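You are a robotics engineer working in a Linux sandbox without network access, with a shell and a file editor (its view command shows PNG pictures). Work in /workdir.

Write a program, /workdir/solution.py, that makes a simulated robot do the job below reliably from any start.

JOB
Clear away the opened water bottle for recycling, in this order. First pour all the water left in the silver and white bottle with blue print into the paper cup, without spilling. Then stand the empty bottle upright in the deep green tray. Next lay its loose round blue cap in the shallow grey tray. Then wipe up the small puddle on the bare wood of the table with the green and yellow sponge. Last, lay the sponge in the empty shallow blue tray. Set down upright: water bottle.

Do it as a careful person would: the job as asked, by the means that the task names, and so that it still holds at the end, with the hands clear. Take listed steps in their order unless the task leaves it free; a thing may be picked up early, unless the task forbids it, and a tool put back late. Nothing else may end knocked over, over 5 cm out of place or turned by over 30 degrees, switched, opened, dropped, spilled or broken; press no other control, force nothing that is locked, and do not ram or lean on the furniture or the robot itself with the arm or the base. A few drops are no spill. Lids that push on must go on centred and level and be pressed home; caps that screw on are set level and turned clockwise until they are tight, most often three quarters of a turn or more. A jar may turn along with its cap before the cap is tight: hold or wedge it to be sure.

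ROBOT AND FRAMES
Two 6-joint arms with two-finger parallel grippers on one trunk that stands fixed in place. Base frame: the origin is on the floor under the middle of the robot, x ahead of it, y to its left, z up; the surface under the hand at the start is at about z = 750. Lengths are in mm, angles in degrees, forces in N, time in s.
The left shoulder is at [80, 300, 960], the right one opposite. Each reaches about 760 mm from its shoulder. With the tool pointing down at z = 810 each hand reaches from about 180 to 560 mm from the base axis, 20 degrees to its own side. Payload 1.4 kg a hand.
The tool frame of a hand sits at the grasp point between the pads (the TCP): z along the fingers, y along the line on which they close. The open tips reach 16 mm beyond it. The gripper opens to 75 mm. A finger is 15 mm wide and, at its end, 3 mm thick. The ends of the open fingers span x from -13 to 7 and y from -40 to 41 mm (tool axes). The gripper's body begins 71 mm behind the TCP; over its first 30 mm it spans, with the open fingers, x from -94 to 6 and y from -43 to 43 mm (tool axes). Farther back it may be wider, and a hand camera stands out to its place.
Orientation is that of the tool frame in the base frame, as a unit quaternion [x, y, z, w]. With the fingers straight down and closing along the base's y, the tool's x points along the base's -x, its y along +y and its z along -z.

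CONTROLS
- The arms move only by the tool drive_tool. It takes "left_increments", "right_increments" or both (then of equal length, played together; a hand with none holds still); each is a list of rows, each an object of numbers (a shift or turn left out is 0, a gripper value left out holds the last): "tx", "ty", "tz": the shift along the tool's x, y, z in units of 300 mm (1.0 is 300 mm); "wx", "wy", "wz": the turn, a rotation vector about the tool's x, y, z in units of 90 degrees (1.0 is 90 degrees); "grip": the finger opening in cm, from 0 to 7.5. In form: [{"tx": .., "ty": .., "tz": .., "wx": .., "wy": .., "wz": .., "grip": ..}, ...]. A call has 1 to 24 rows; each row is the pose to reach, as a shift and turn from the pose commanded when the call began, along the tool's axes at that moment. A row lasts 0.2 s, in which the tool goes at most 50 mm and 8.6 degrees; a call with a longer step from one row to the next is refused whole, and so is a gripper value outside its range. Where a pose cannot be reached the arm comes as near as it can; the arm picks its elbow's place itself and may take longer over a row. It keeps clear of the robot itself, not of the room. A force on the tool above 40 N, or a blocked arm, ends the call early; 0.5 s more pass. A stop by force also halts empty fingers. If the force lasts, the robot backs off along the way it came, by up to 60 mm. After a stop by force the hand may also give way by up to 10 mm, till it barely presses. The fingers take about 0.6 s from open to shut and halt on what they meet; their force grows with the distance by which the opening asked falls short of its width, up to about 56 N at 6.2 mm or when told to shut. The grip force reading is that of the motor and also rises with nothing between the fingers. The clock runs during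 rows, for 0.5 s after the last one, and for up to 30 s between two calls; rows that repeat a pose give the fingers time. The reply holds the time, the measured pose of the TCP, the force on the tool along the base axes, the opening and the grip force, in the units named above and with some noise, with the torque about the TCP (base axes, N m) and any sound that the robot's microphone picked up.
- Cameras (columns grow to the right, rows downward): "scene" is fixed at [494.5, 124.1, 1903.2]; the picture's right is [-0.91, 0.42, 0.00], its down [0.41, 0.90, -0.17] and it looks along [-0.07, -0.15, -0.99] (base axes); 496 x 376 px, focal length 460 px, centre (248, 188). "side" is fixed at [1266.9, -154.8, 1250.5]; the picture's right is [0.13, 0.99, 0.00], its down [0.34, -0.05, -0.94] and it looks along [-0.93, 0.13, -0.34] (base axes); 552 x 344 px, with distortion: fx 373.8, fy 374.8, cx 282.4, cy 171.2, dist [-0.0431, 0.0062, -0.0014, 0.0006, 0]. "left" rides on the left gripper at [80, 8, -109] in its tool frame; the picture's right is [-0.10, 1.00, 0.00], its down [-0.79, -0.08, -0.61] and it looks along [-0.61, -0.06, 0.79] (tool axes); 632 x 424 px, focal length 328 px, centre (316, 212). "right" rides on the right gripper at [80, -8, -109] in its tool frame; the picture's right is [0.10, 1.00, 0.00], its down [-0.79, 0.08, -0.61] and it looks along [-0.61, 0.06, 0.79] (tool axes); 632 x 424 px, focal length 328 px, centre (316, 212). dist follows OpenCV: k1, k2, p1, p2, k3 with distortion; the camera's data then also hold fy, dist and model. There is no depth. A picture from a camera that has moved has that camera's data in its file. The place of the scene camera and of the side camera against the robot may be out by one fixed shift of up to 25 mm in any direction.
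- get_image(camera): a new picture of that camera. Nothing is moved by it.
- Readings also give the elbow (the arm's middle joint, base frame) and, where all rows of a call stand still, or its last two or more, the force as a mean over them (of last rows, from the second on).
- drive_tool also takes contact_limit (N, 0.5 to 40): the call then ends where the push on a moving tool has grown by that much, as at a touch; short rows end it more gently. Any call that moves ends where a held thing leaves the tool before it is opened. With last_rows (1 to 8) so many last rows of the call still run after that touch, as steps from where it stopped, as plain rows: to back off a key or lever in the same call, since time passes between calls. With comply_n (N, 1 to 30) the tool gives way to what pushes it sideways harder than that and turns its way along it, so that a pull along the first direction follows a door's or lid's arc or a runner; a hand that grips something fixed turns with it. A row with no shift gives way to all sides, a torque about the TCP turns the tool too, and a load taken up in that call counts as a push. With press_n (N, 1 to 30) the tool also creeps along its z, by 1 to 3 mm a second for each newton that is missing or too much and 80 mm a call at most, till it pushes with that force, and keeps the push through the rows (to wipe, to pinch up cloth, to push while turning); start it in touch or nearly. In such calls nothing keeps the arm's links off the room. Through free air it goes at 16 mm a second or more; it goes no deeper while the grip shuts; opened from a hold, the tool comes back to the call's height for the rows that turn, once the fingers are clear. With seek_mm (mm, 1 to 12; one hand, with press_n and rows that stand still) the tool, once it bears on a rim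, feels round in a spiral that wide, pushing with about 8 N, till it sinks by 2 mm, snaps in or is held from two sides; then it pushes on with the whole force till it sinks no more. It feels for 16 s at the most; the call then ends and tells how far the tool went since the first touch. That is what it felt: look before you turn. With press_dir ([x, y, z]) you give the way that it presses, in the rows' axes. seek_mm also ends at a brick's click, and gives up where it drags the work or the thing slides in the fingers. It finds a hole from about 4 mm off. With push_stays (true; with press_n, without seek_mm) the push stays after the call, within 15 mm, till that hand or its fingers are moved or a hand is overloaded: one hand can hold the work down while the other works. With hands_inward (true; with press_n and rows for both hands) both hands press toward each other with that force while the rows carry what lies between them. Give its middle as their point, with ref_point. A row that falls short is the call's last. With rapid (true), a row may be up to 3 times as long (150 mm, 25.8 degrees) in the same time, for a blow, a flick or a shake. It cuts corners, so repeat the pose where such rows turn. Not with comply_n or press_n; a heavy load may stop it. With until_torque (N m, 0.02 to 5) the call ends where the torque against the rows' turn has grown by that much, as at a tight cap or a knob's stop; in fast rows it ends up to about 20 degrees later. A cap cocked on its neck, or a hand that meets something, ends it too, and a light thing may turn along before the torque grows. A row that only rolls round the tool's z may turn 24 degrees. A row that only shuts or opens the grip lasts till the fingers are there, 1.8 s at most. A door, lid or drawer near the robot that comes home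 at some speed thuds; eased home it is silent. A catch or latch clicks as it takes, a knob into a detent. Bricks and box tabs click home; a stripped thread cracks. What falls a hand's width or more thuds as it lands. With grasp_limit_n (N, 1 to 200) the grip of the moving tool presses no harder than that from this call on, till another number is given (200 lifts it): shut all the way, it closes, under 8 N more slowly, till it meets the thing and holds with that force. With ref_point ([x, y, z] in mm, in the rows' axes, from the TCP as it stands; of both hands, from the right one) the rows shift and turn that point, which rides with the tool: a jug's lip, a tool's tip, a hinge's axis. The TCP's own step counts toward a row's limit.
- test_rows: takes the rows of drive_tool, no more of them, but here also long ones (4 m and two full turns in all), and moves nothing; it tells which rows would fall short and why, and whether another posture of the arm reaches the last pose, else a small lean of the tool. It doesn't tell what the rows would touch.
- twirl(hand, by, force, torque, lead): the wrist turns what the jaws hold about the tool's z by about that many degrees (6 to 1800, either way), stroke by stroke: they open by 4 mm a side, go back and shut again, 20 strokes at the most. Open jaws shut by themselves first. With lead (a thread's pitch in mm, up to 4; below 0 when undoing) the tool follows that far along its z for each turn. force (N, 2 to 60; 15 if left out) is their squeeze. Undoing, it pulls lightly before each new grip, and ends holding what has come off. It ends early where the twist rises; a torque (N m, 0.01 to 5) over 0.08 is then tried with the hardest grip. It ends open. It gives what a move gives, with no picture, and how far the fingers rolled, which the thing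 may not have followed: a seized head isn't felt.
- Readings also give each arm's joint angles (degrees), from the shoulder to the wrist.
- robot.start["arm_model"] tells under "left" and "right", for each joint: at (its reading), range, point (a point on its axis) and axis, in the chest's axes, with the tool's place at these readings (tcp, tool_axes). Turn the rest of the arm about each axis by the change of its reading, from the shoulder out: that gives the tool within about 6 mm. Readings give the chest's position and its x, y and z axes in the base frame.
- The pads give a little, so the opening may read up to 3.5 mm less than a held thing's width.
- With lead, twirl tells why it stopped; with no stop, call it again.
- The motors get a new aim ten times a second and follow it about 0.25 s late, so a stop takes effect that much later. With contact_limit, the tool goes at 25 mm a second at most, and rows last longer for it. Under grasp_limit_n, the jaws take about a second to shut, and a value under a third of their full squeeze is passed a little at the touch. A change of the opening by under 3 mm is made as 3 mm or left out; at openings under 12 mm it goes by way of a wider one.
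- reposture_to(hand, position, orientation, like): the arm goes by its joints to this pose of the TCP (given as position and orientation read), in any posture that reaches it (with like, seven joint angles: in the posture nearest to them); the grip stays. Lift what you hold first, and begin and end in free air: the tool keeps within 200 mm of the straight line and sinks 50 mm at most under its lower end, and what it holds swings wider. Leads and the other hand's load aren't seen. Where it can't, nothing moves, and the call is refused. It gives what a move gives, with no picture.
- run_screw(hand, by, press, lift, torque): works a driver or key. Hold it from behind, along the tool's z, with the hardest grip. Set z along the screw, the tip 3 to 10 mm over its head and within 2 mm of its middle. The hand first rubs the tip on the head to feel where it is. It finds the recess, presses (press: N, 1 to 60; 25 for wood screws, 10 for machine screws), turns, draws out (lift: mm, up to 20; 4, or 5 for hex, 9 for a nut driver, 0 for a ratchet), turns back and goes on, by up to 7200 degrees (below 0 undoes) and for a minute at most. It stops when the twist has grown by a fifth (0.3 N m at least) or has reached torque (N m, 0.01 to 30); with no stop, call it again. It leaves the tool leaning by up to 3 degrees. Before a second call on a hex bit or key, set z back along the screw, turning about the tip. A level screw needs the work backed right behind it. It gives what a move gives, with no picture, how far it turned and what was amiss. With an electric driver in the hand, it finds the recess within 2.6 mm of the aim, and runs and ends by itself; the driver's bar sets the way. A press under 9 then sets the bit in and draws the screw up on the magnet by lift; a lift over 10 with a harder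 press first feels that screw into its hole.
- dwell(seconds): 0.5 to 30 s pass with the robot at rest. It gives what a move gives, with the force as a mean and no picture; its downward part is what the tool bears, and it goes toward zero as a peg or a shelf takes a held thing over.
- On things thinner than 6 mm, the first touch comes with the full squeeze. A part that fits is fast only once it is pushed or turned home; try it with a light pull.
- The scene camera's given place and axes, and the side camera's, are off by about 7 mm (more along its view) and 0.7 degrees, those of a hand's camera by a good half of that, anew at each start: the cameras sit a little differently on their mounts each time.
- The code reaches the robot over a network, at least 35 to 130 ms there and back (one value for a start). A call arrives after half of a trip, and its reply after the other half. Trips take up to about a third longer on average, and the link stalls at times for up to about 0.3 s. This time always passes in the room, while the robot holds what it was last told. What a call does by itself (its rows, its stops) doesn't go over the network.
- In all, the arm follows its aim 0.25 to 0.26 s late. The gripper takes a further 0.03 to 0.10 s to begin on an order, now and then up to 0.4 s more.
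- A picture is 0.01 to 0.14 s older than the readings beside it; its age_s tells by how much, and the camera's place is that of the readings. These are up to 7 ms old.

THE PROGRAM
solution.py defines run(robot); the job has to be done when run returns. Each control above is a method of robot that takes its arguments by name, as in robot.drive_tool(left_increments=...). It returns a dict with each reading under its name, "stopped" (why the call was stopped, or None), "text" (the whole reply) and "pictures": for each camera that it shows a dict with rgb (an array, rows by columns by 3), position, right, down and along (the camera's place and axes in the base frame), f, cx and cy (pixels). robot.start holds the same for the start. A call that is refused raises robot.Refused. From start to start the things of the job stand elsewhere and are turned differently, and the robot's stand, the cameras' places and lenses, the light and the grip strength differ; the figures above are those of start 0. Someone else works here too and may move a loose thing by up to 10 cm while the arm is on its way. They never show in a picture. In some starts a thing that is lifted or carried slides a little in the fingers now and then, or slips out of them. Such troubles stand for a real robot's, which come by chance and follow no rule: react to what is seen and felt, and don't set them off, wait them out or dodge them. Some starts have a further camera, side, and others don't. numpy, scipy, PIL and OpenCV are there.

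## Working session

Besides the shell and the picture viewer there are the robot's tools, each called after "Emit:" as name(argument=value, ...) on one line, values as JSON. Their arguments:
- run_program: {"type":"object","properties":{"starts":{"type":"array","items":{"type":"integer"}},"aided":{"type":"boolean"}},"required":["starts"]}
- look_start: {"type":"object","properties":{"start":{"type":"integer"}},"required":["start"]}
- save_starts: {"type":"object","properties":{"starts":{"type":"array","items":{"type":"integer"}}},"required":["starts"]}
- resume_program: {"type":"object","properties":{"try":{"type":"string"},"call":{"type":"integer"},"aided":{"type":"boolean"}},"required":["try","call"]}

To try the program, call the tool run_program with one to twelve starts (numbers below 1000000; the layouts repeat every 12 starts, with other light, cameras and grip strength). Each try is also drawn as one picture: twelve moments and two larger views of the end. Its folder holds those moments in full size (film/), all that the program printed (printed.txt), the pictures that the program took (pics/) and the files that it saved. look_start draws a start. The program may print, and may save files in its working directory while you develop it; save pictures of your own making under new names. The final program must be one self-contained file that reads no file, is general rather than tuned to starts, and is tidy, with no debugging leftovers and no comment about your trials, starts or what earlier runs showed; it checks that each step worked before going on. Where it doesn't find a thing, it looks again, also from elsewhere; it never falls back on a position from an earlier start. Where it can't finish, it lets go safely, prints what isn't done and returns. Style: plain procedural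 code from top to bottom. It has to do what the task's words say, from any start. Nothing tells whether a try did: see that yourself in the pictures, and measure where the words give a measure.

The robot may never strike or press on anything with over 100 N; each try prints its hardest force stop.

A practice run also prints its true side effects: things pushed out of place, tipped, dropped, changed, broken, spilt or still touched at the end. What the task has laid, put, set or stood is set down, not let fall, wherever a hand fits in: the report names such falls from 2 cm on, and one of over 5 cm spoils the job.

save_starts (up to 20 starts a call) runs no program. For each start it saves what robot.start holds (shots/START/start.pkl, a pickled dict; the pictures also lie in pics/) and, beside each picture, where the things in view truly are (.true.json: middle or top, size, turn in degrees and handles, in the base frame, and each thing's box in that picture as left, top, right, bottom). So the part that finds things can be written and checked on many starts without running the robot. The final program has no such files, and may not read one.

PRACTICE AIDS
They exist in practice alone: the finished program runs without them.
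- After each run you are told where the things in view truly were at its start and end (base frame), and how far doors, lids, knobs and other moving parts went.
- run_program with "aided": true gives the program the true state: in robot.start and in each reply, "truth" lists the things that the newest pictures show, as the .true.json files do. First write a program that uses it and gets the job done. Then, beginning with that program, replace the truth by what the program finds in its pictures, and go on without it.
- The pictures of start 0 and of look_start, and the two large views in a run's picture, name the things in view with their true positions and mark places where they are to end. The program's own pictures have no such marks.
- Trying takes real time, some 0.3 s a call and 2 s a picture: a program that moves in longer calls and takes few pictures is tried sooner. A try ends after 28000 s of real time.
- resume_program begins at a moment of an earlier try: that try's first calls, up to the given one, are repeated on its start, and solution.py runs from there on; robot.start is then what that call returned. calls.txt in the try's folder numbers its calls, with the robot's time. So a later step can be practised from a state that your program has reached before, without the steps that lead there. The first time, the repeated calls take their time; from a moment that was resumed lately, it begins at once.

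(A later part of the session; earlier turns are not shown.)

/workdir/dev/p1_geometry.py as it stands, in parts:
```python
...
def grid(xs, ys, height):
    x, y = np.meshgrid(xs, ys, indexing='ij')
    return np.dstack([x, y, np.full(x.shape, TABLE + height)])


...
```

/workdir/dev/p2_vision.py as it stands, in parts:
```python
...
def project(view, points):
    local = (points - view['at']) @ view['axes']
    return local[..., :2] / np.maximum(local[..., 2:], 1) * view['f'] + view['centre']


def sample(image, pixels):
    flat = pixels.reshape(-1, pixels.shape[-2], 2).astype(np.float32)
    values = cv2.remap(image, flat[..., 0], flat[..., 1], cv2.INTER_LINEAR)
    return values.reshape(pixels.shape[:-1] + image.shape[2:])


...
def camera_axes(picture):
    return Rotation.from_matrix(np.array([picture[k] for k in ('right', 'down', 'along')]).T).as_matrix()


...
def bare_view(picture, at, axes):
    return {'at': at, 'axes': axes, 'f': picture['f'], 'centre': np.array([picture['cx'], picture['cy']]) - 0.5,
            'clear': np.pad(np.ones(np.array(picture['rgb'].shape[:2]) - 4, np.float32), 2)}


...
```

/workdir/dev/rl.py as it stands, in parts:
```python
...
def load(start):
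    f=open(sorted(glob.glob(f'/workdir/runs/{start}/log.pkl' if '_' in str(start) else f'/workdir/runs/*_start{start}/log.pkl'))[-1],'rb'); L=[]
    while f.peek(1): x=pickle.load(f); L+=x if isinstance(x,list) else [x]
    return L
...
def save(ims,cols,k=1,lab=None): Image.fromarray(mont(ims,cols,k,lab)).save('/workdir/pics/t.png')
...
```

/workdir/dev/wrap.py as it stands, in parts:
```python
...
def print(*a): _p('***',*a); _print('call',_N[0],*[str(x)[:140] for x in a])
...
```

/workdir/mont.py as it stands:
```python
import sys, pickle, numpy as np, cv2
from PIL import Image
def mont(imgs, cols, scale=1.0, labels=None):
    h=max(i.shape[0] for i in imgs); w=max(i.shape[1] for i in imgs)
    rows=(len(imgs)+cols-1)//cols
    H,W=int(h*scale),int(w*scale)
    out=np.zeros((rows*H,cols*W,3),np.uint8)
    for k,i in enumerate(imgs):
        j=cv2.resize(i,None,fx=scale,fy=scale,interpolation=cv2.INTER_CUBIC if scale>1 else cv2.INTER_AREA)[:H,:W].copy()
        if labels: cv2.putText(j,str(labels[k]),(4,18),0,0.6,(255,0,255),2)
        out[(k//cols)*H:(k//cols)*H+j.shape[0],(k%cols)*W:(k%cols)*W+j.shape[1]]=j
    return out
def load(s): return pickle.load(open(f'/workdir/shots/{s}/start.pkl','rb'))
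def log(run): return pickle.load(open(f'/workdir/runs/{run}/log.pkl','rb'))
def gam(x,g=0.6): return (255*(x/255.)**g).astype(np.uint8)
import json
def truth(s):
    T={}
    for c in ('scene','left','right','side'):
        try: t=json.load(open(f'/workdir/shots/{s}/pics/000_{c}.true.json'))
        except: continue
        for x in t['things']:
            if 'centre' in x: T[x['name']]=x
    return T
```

View /workdir/pics/t.png

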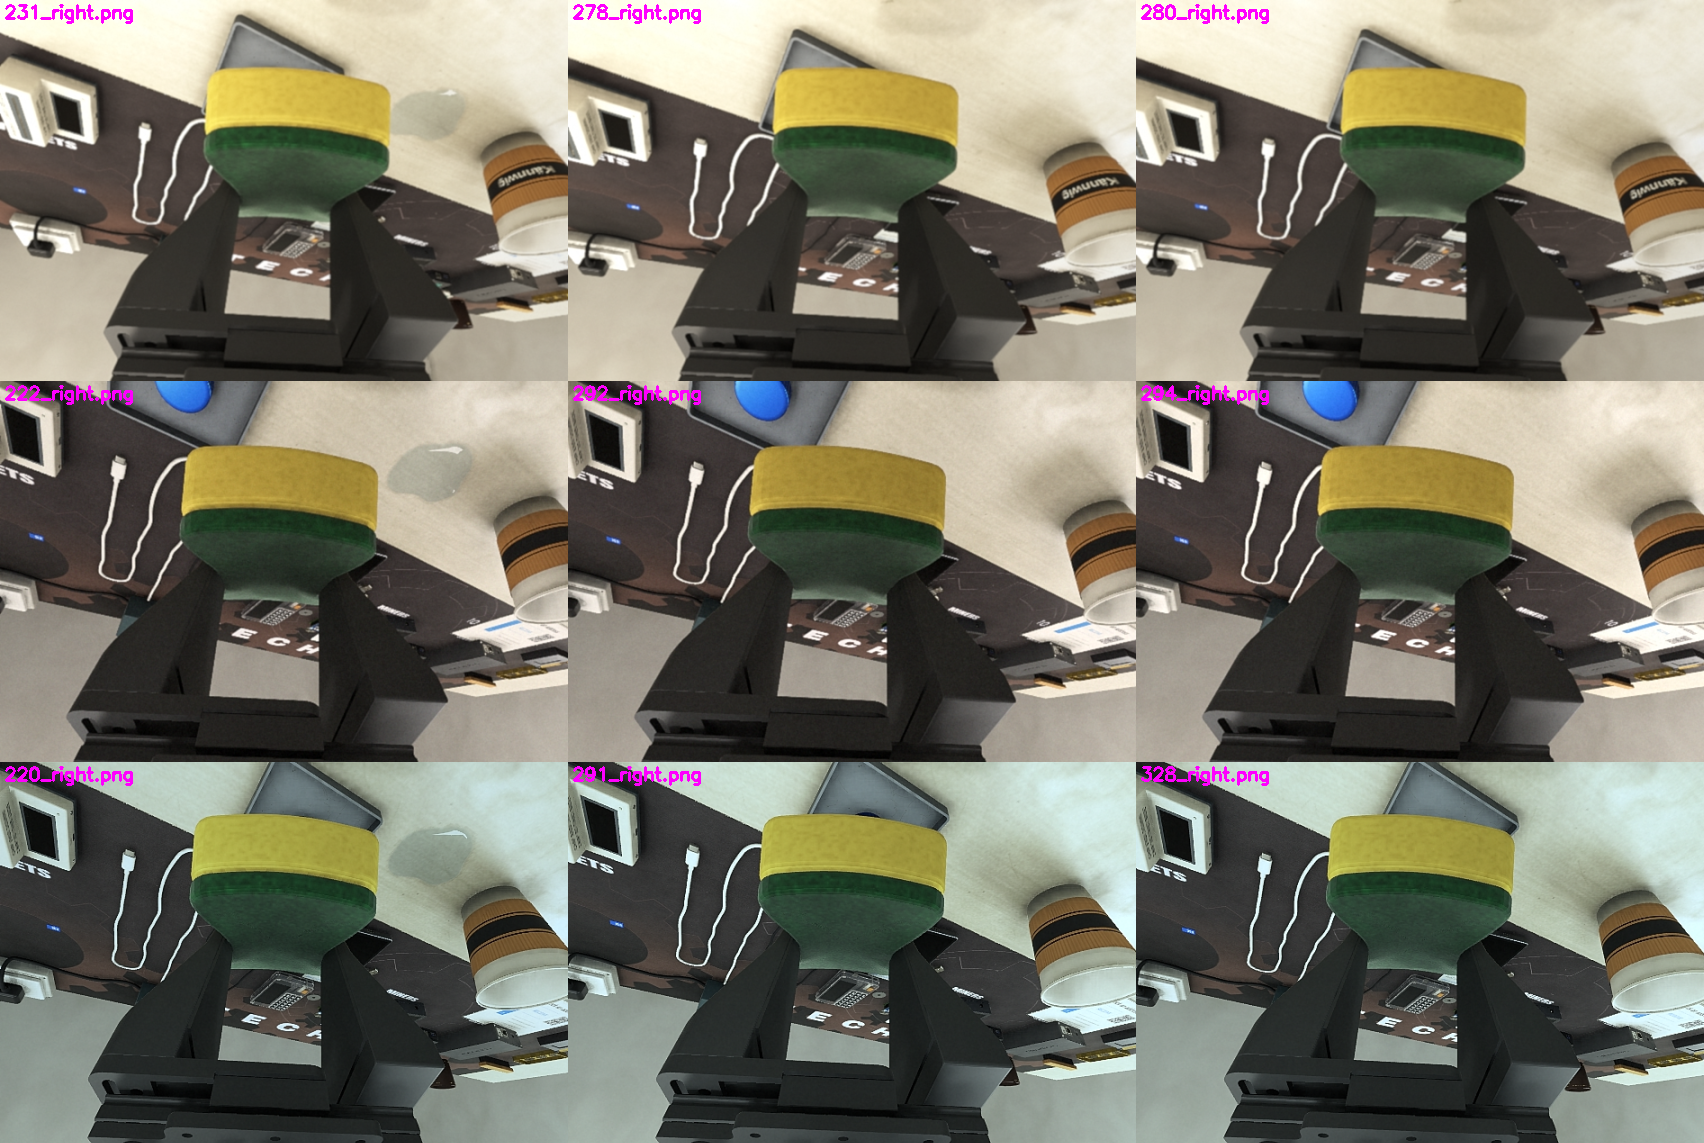

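```bash
cd /workdir && ls runs/049_start1101/film; ./py - <<'EOF'
from rl import *
import json
R='/workdir/runs/049_start1101/pics/'
def flat(name,c,half=70,k=5):
    im=np.array(Image.open(R+name+'.png').convert('RGB')).astype(np.float32); j=json.load(open(R+name+'.json'))
    v=bare_view({**j,'rgb':im},np.array(j['position']),camera_axes(j))
    g=grid(np.arange(c[0]+half,c[0]-half,-.3),np.arange(c[1]+half,c[1]-half,-.3),0)
    f=sample(im,project(v,g)); m=np.median(f.reshape(-1,3),axis=0)
    return np.clip((f/m-1)*500+170,0,255).astype(np.uint8)
import glob,os
sc=sorted(os.path.basename(p)[:-4] for p in glob.glob(R+'*_scene.png')); print(sc)
ns=[sc[1],'279_scene',sc[-1],'231_right','278_right','280_right']
save([flat(n,(492,-90)) for n in ns]+[flat(n,(440,-60),170)[::2,::2][:467,:467] for n in (sc[1],'279_scene',sc[-1])],3,1,ns+['wide']*3)
EOF
```

```text
00_0s.png
01_35s.png
02_56s.png
03_88s.png
04_135s.png
05_176s.png
06_195s.png
07_255s.png
08_320s.png
09_382s.png
10_420s.png
11_421s.png
['000_scene', '016_scene', '017_scene', '018_scene', '019_scene', '020_scene', '070_scene', '123_scene', '125_scene', '128_scene', '129_scene', '133_scene', '136_scene', '165_scene', '183_scene', '208_scene', '229_scene', '232_scene', '279_scene', '281_scene', '319_scene', '320_scene', '321_scene']
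```

View /workdir/pics/t.png

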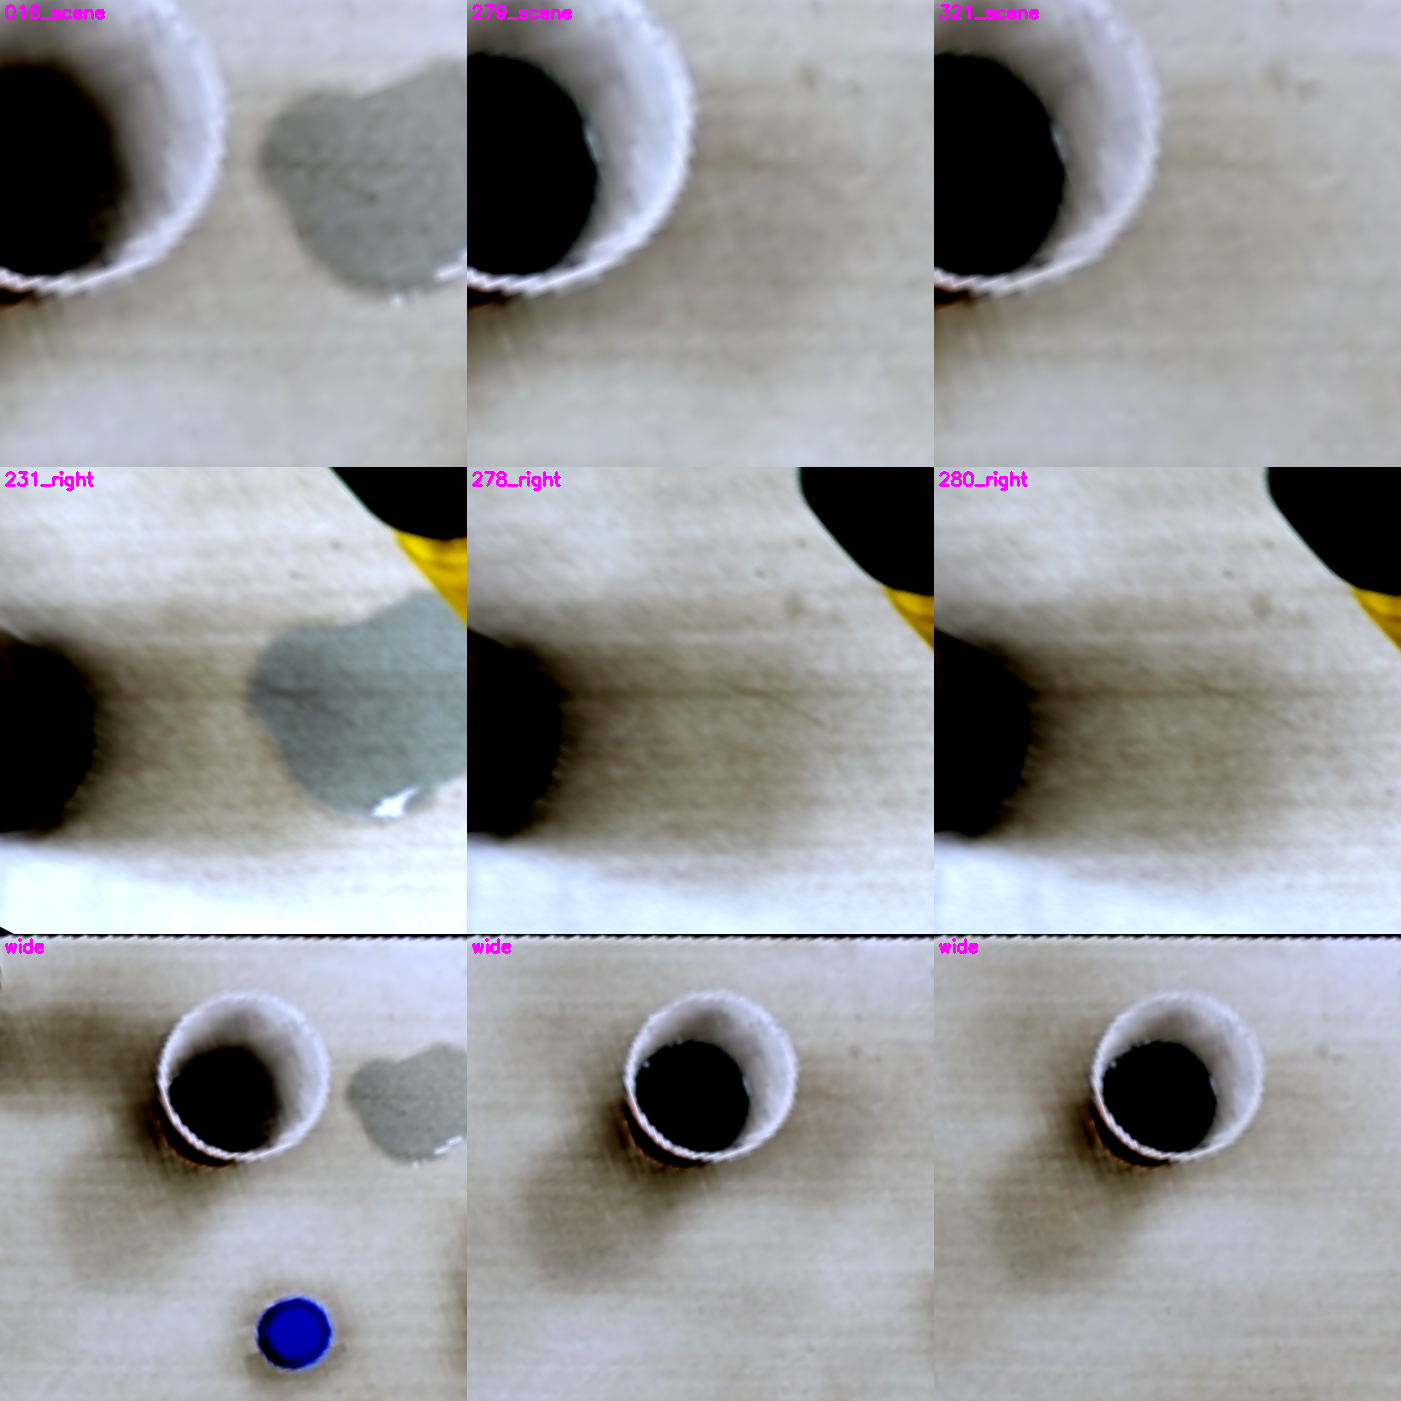

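```bash
cd /workdir && md5sum solution.py runs/049_start1100/solution.py keep_final_v4.py; grep -nE "open\(|pickle|truth|imwrite|np\.load|\.save|import " solution.py; grep -nE "print\(" solution.py; grep -nE "#" solution.py | grep -v -- "-----"; awk 'length>120' solution.py | wc -l
```

```text
bbe6b95fe30888bda6e29242fd8e7a0b  solution.py
bbe6b95fe30888bda6e29242fd8e7a0b  runs/049_start1100/solution.py
bbe6b95fe30888bda6e29242fd8e7a0b  keep_final_v4.py
6:import cv2
7:import numpy as np
8:from scipy.spatial.transform import Rotation
1448:            print(f'{step.__name__}: {trouble}')
1469:        print('Not done:', ', '.join(step.__name__ for step in steps))
1471:        print('All done.')
25:# Outline of an open finger as the hand camera sees it, from the outer edge round the tip.
29:# Each thing as a stack of level cuts: height, half length, half width, corner radius.
40:# Lightness, blueness and greenness of each top against the wood's: (mean, spread).
52:# How each thing is taken: height of the pinch, and ways as (pitch of the fingers, reach beyond the TCP).
56:# How far a load may well shift along and turn about the tool's axes.
58:# The sponge goes into its close-fitting tray toe first: (how far ahead, height, dip of the toe).
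64:# How far round the water there may be splashes too faint to see.
66:# Ways to travel: (rise above the higher end, pull towards the shoulder for each mm of rise).
69:# What the robot knows at the moment; filled by run().
1455:    # Where the things lie, the puddle's rim and the empty cup's tint.
1457:    # For each camera: the wood's colour, and things that it has lost close up, so that a faint outline will do.
1459:    # For each hand: what it holds, the tool's pose on that, edges noted on it, and where it was taken.
1461:    # How the hand cameras are mounted, how far each hand is off its readings, and how unsure that is.
0
```

View /workdir/runs/049_start1101/film.png

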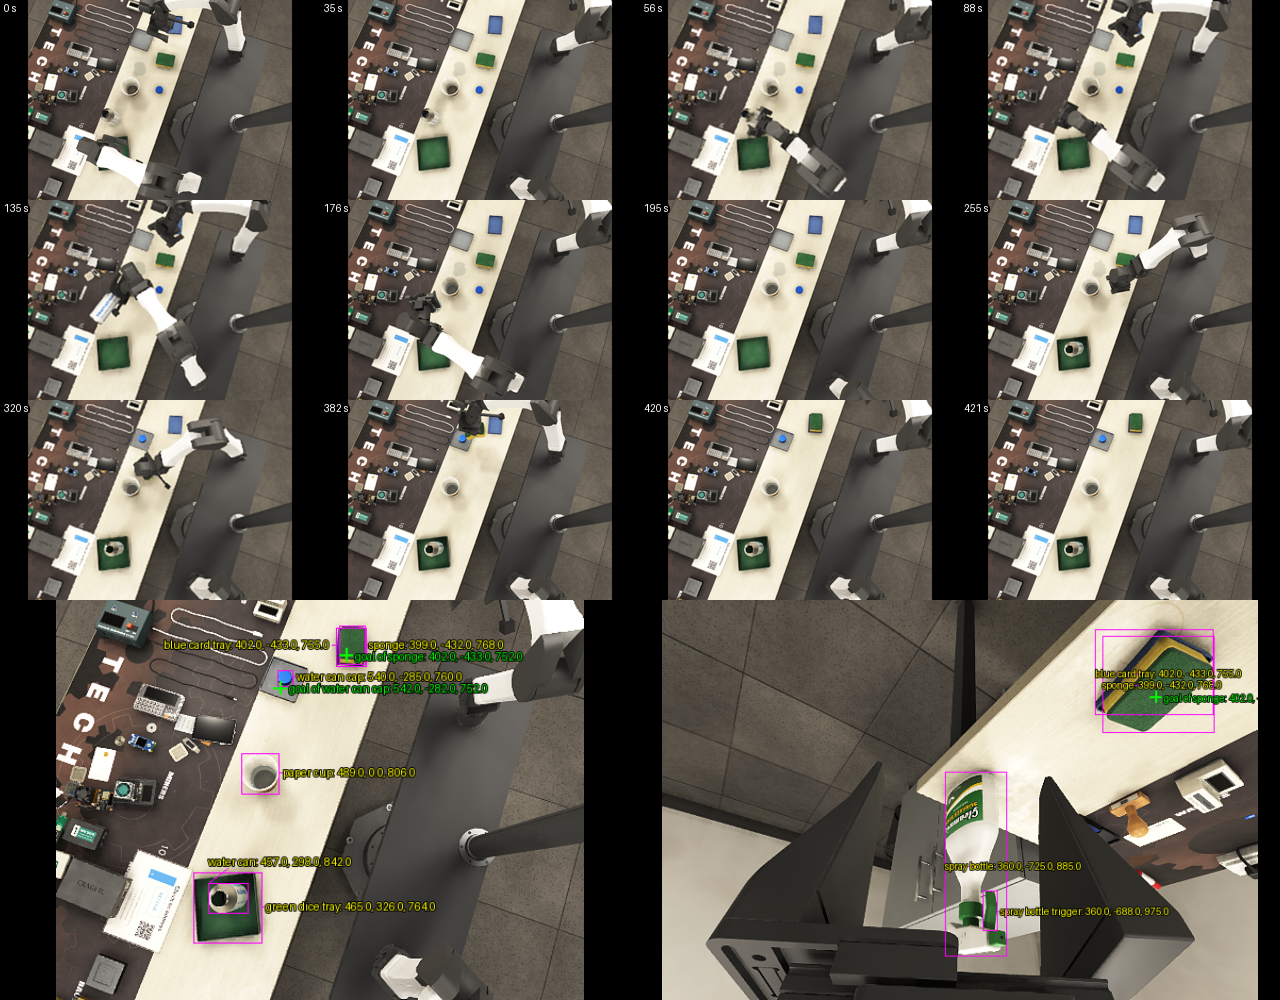

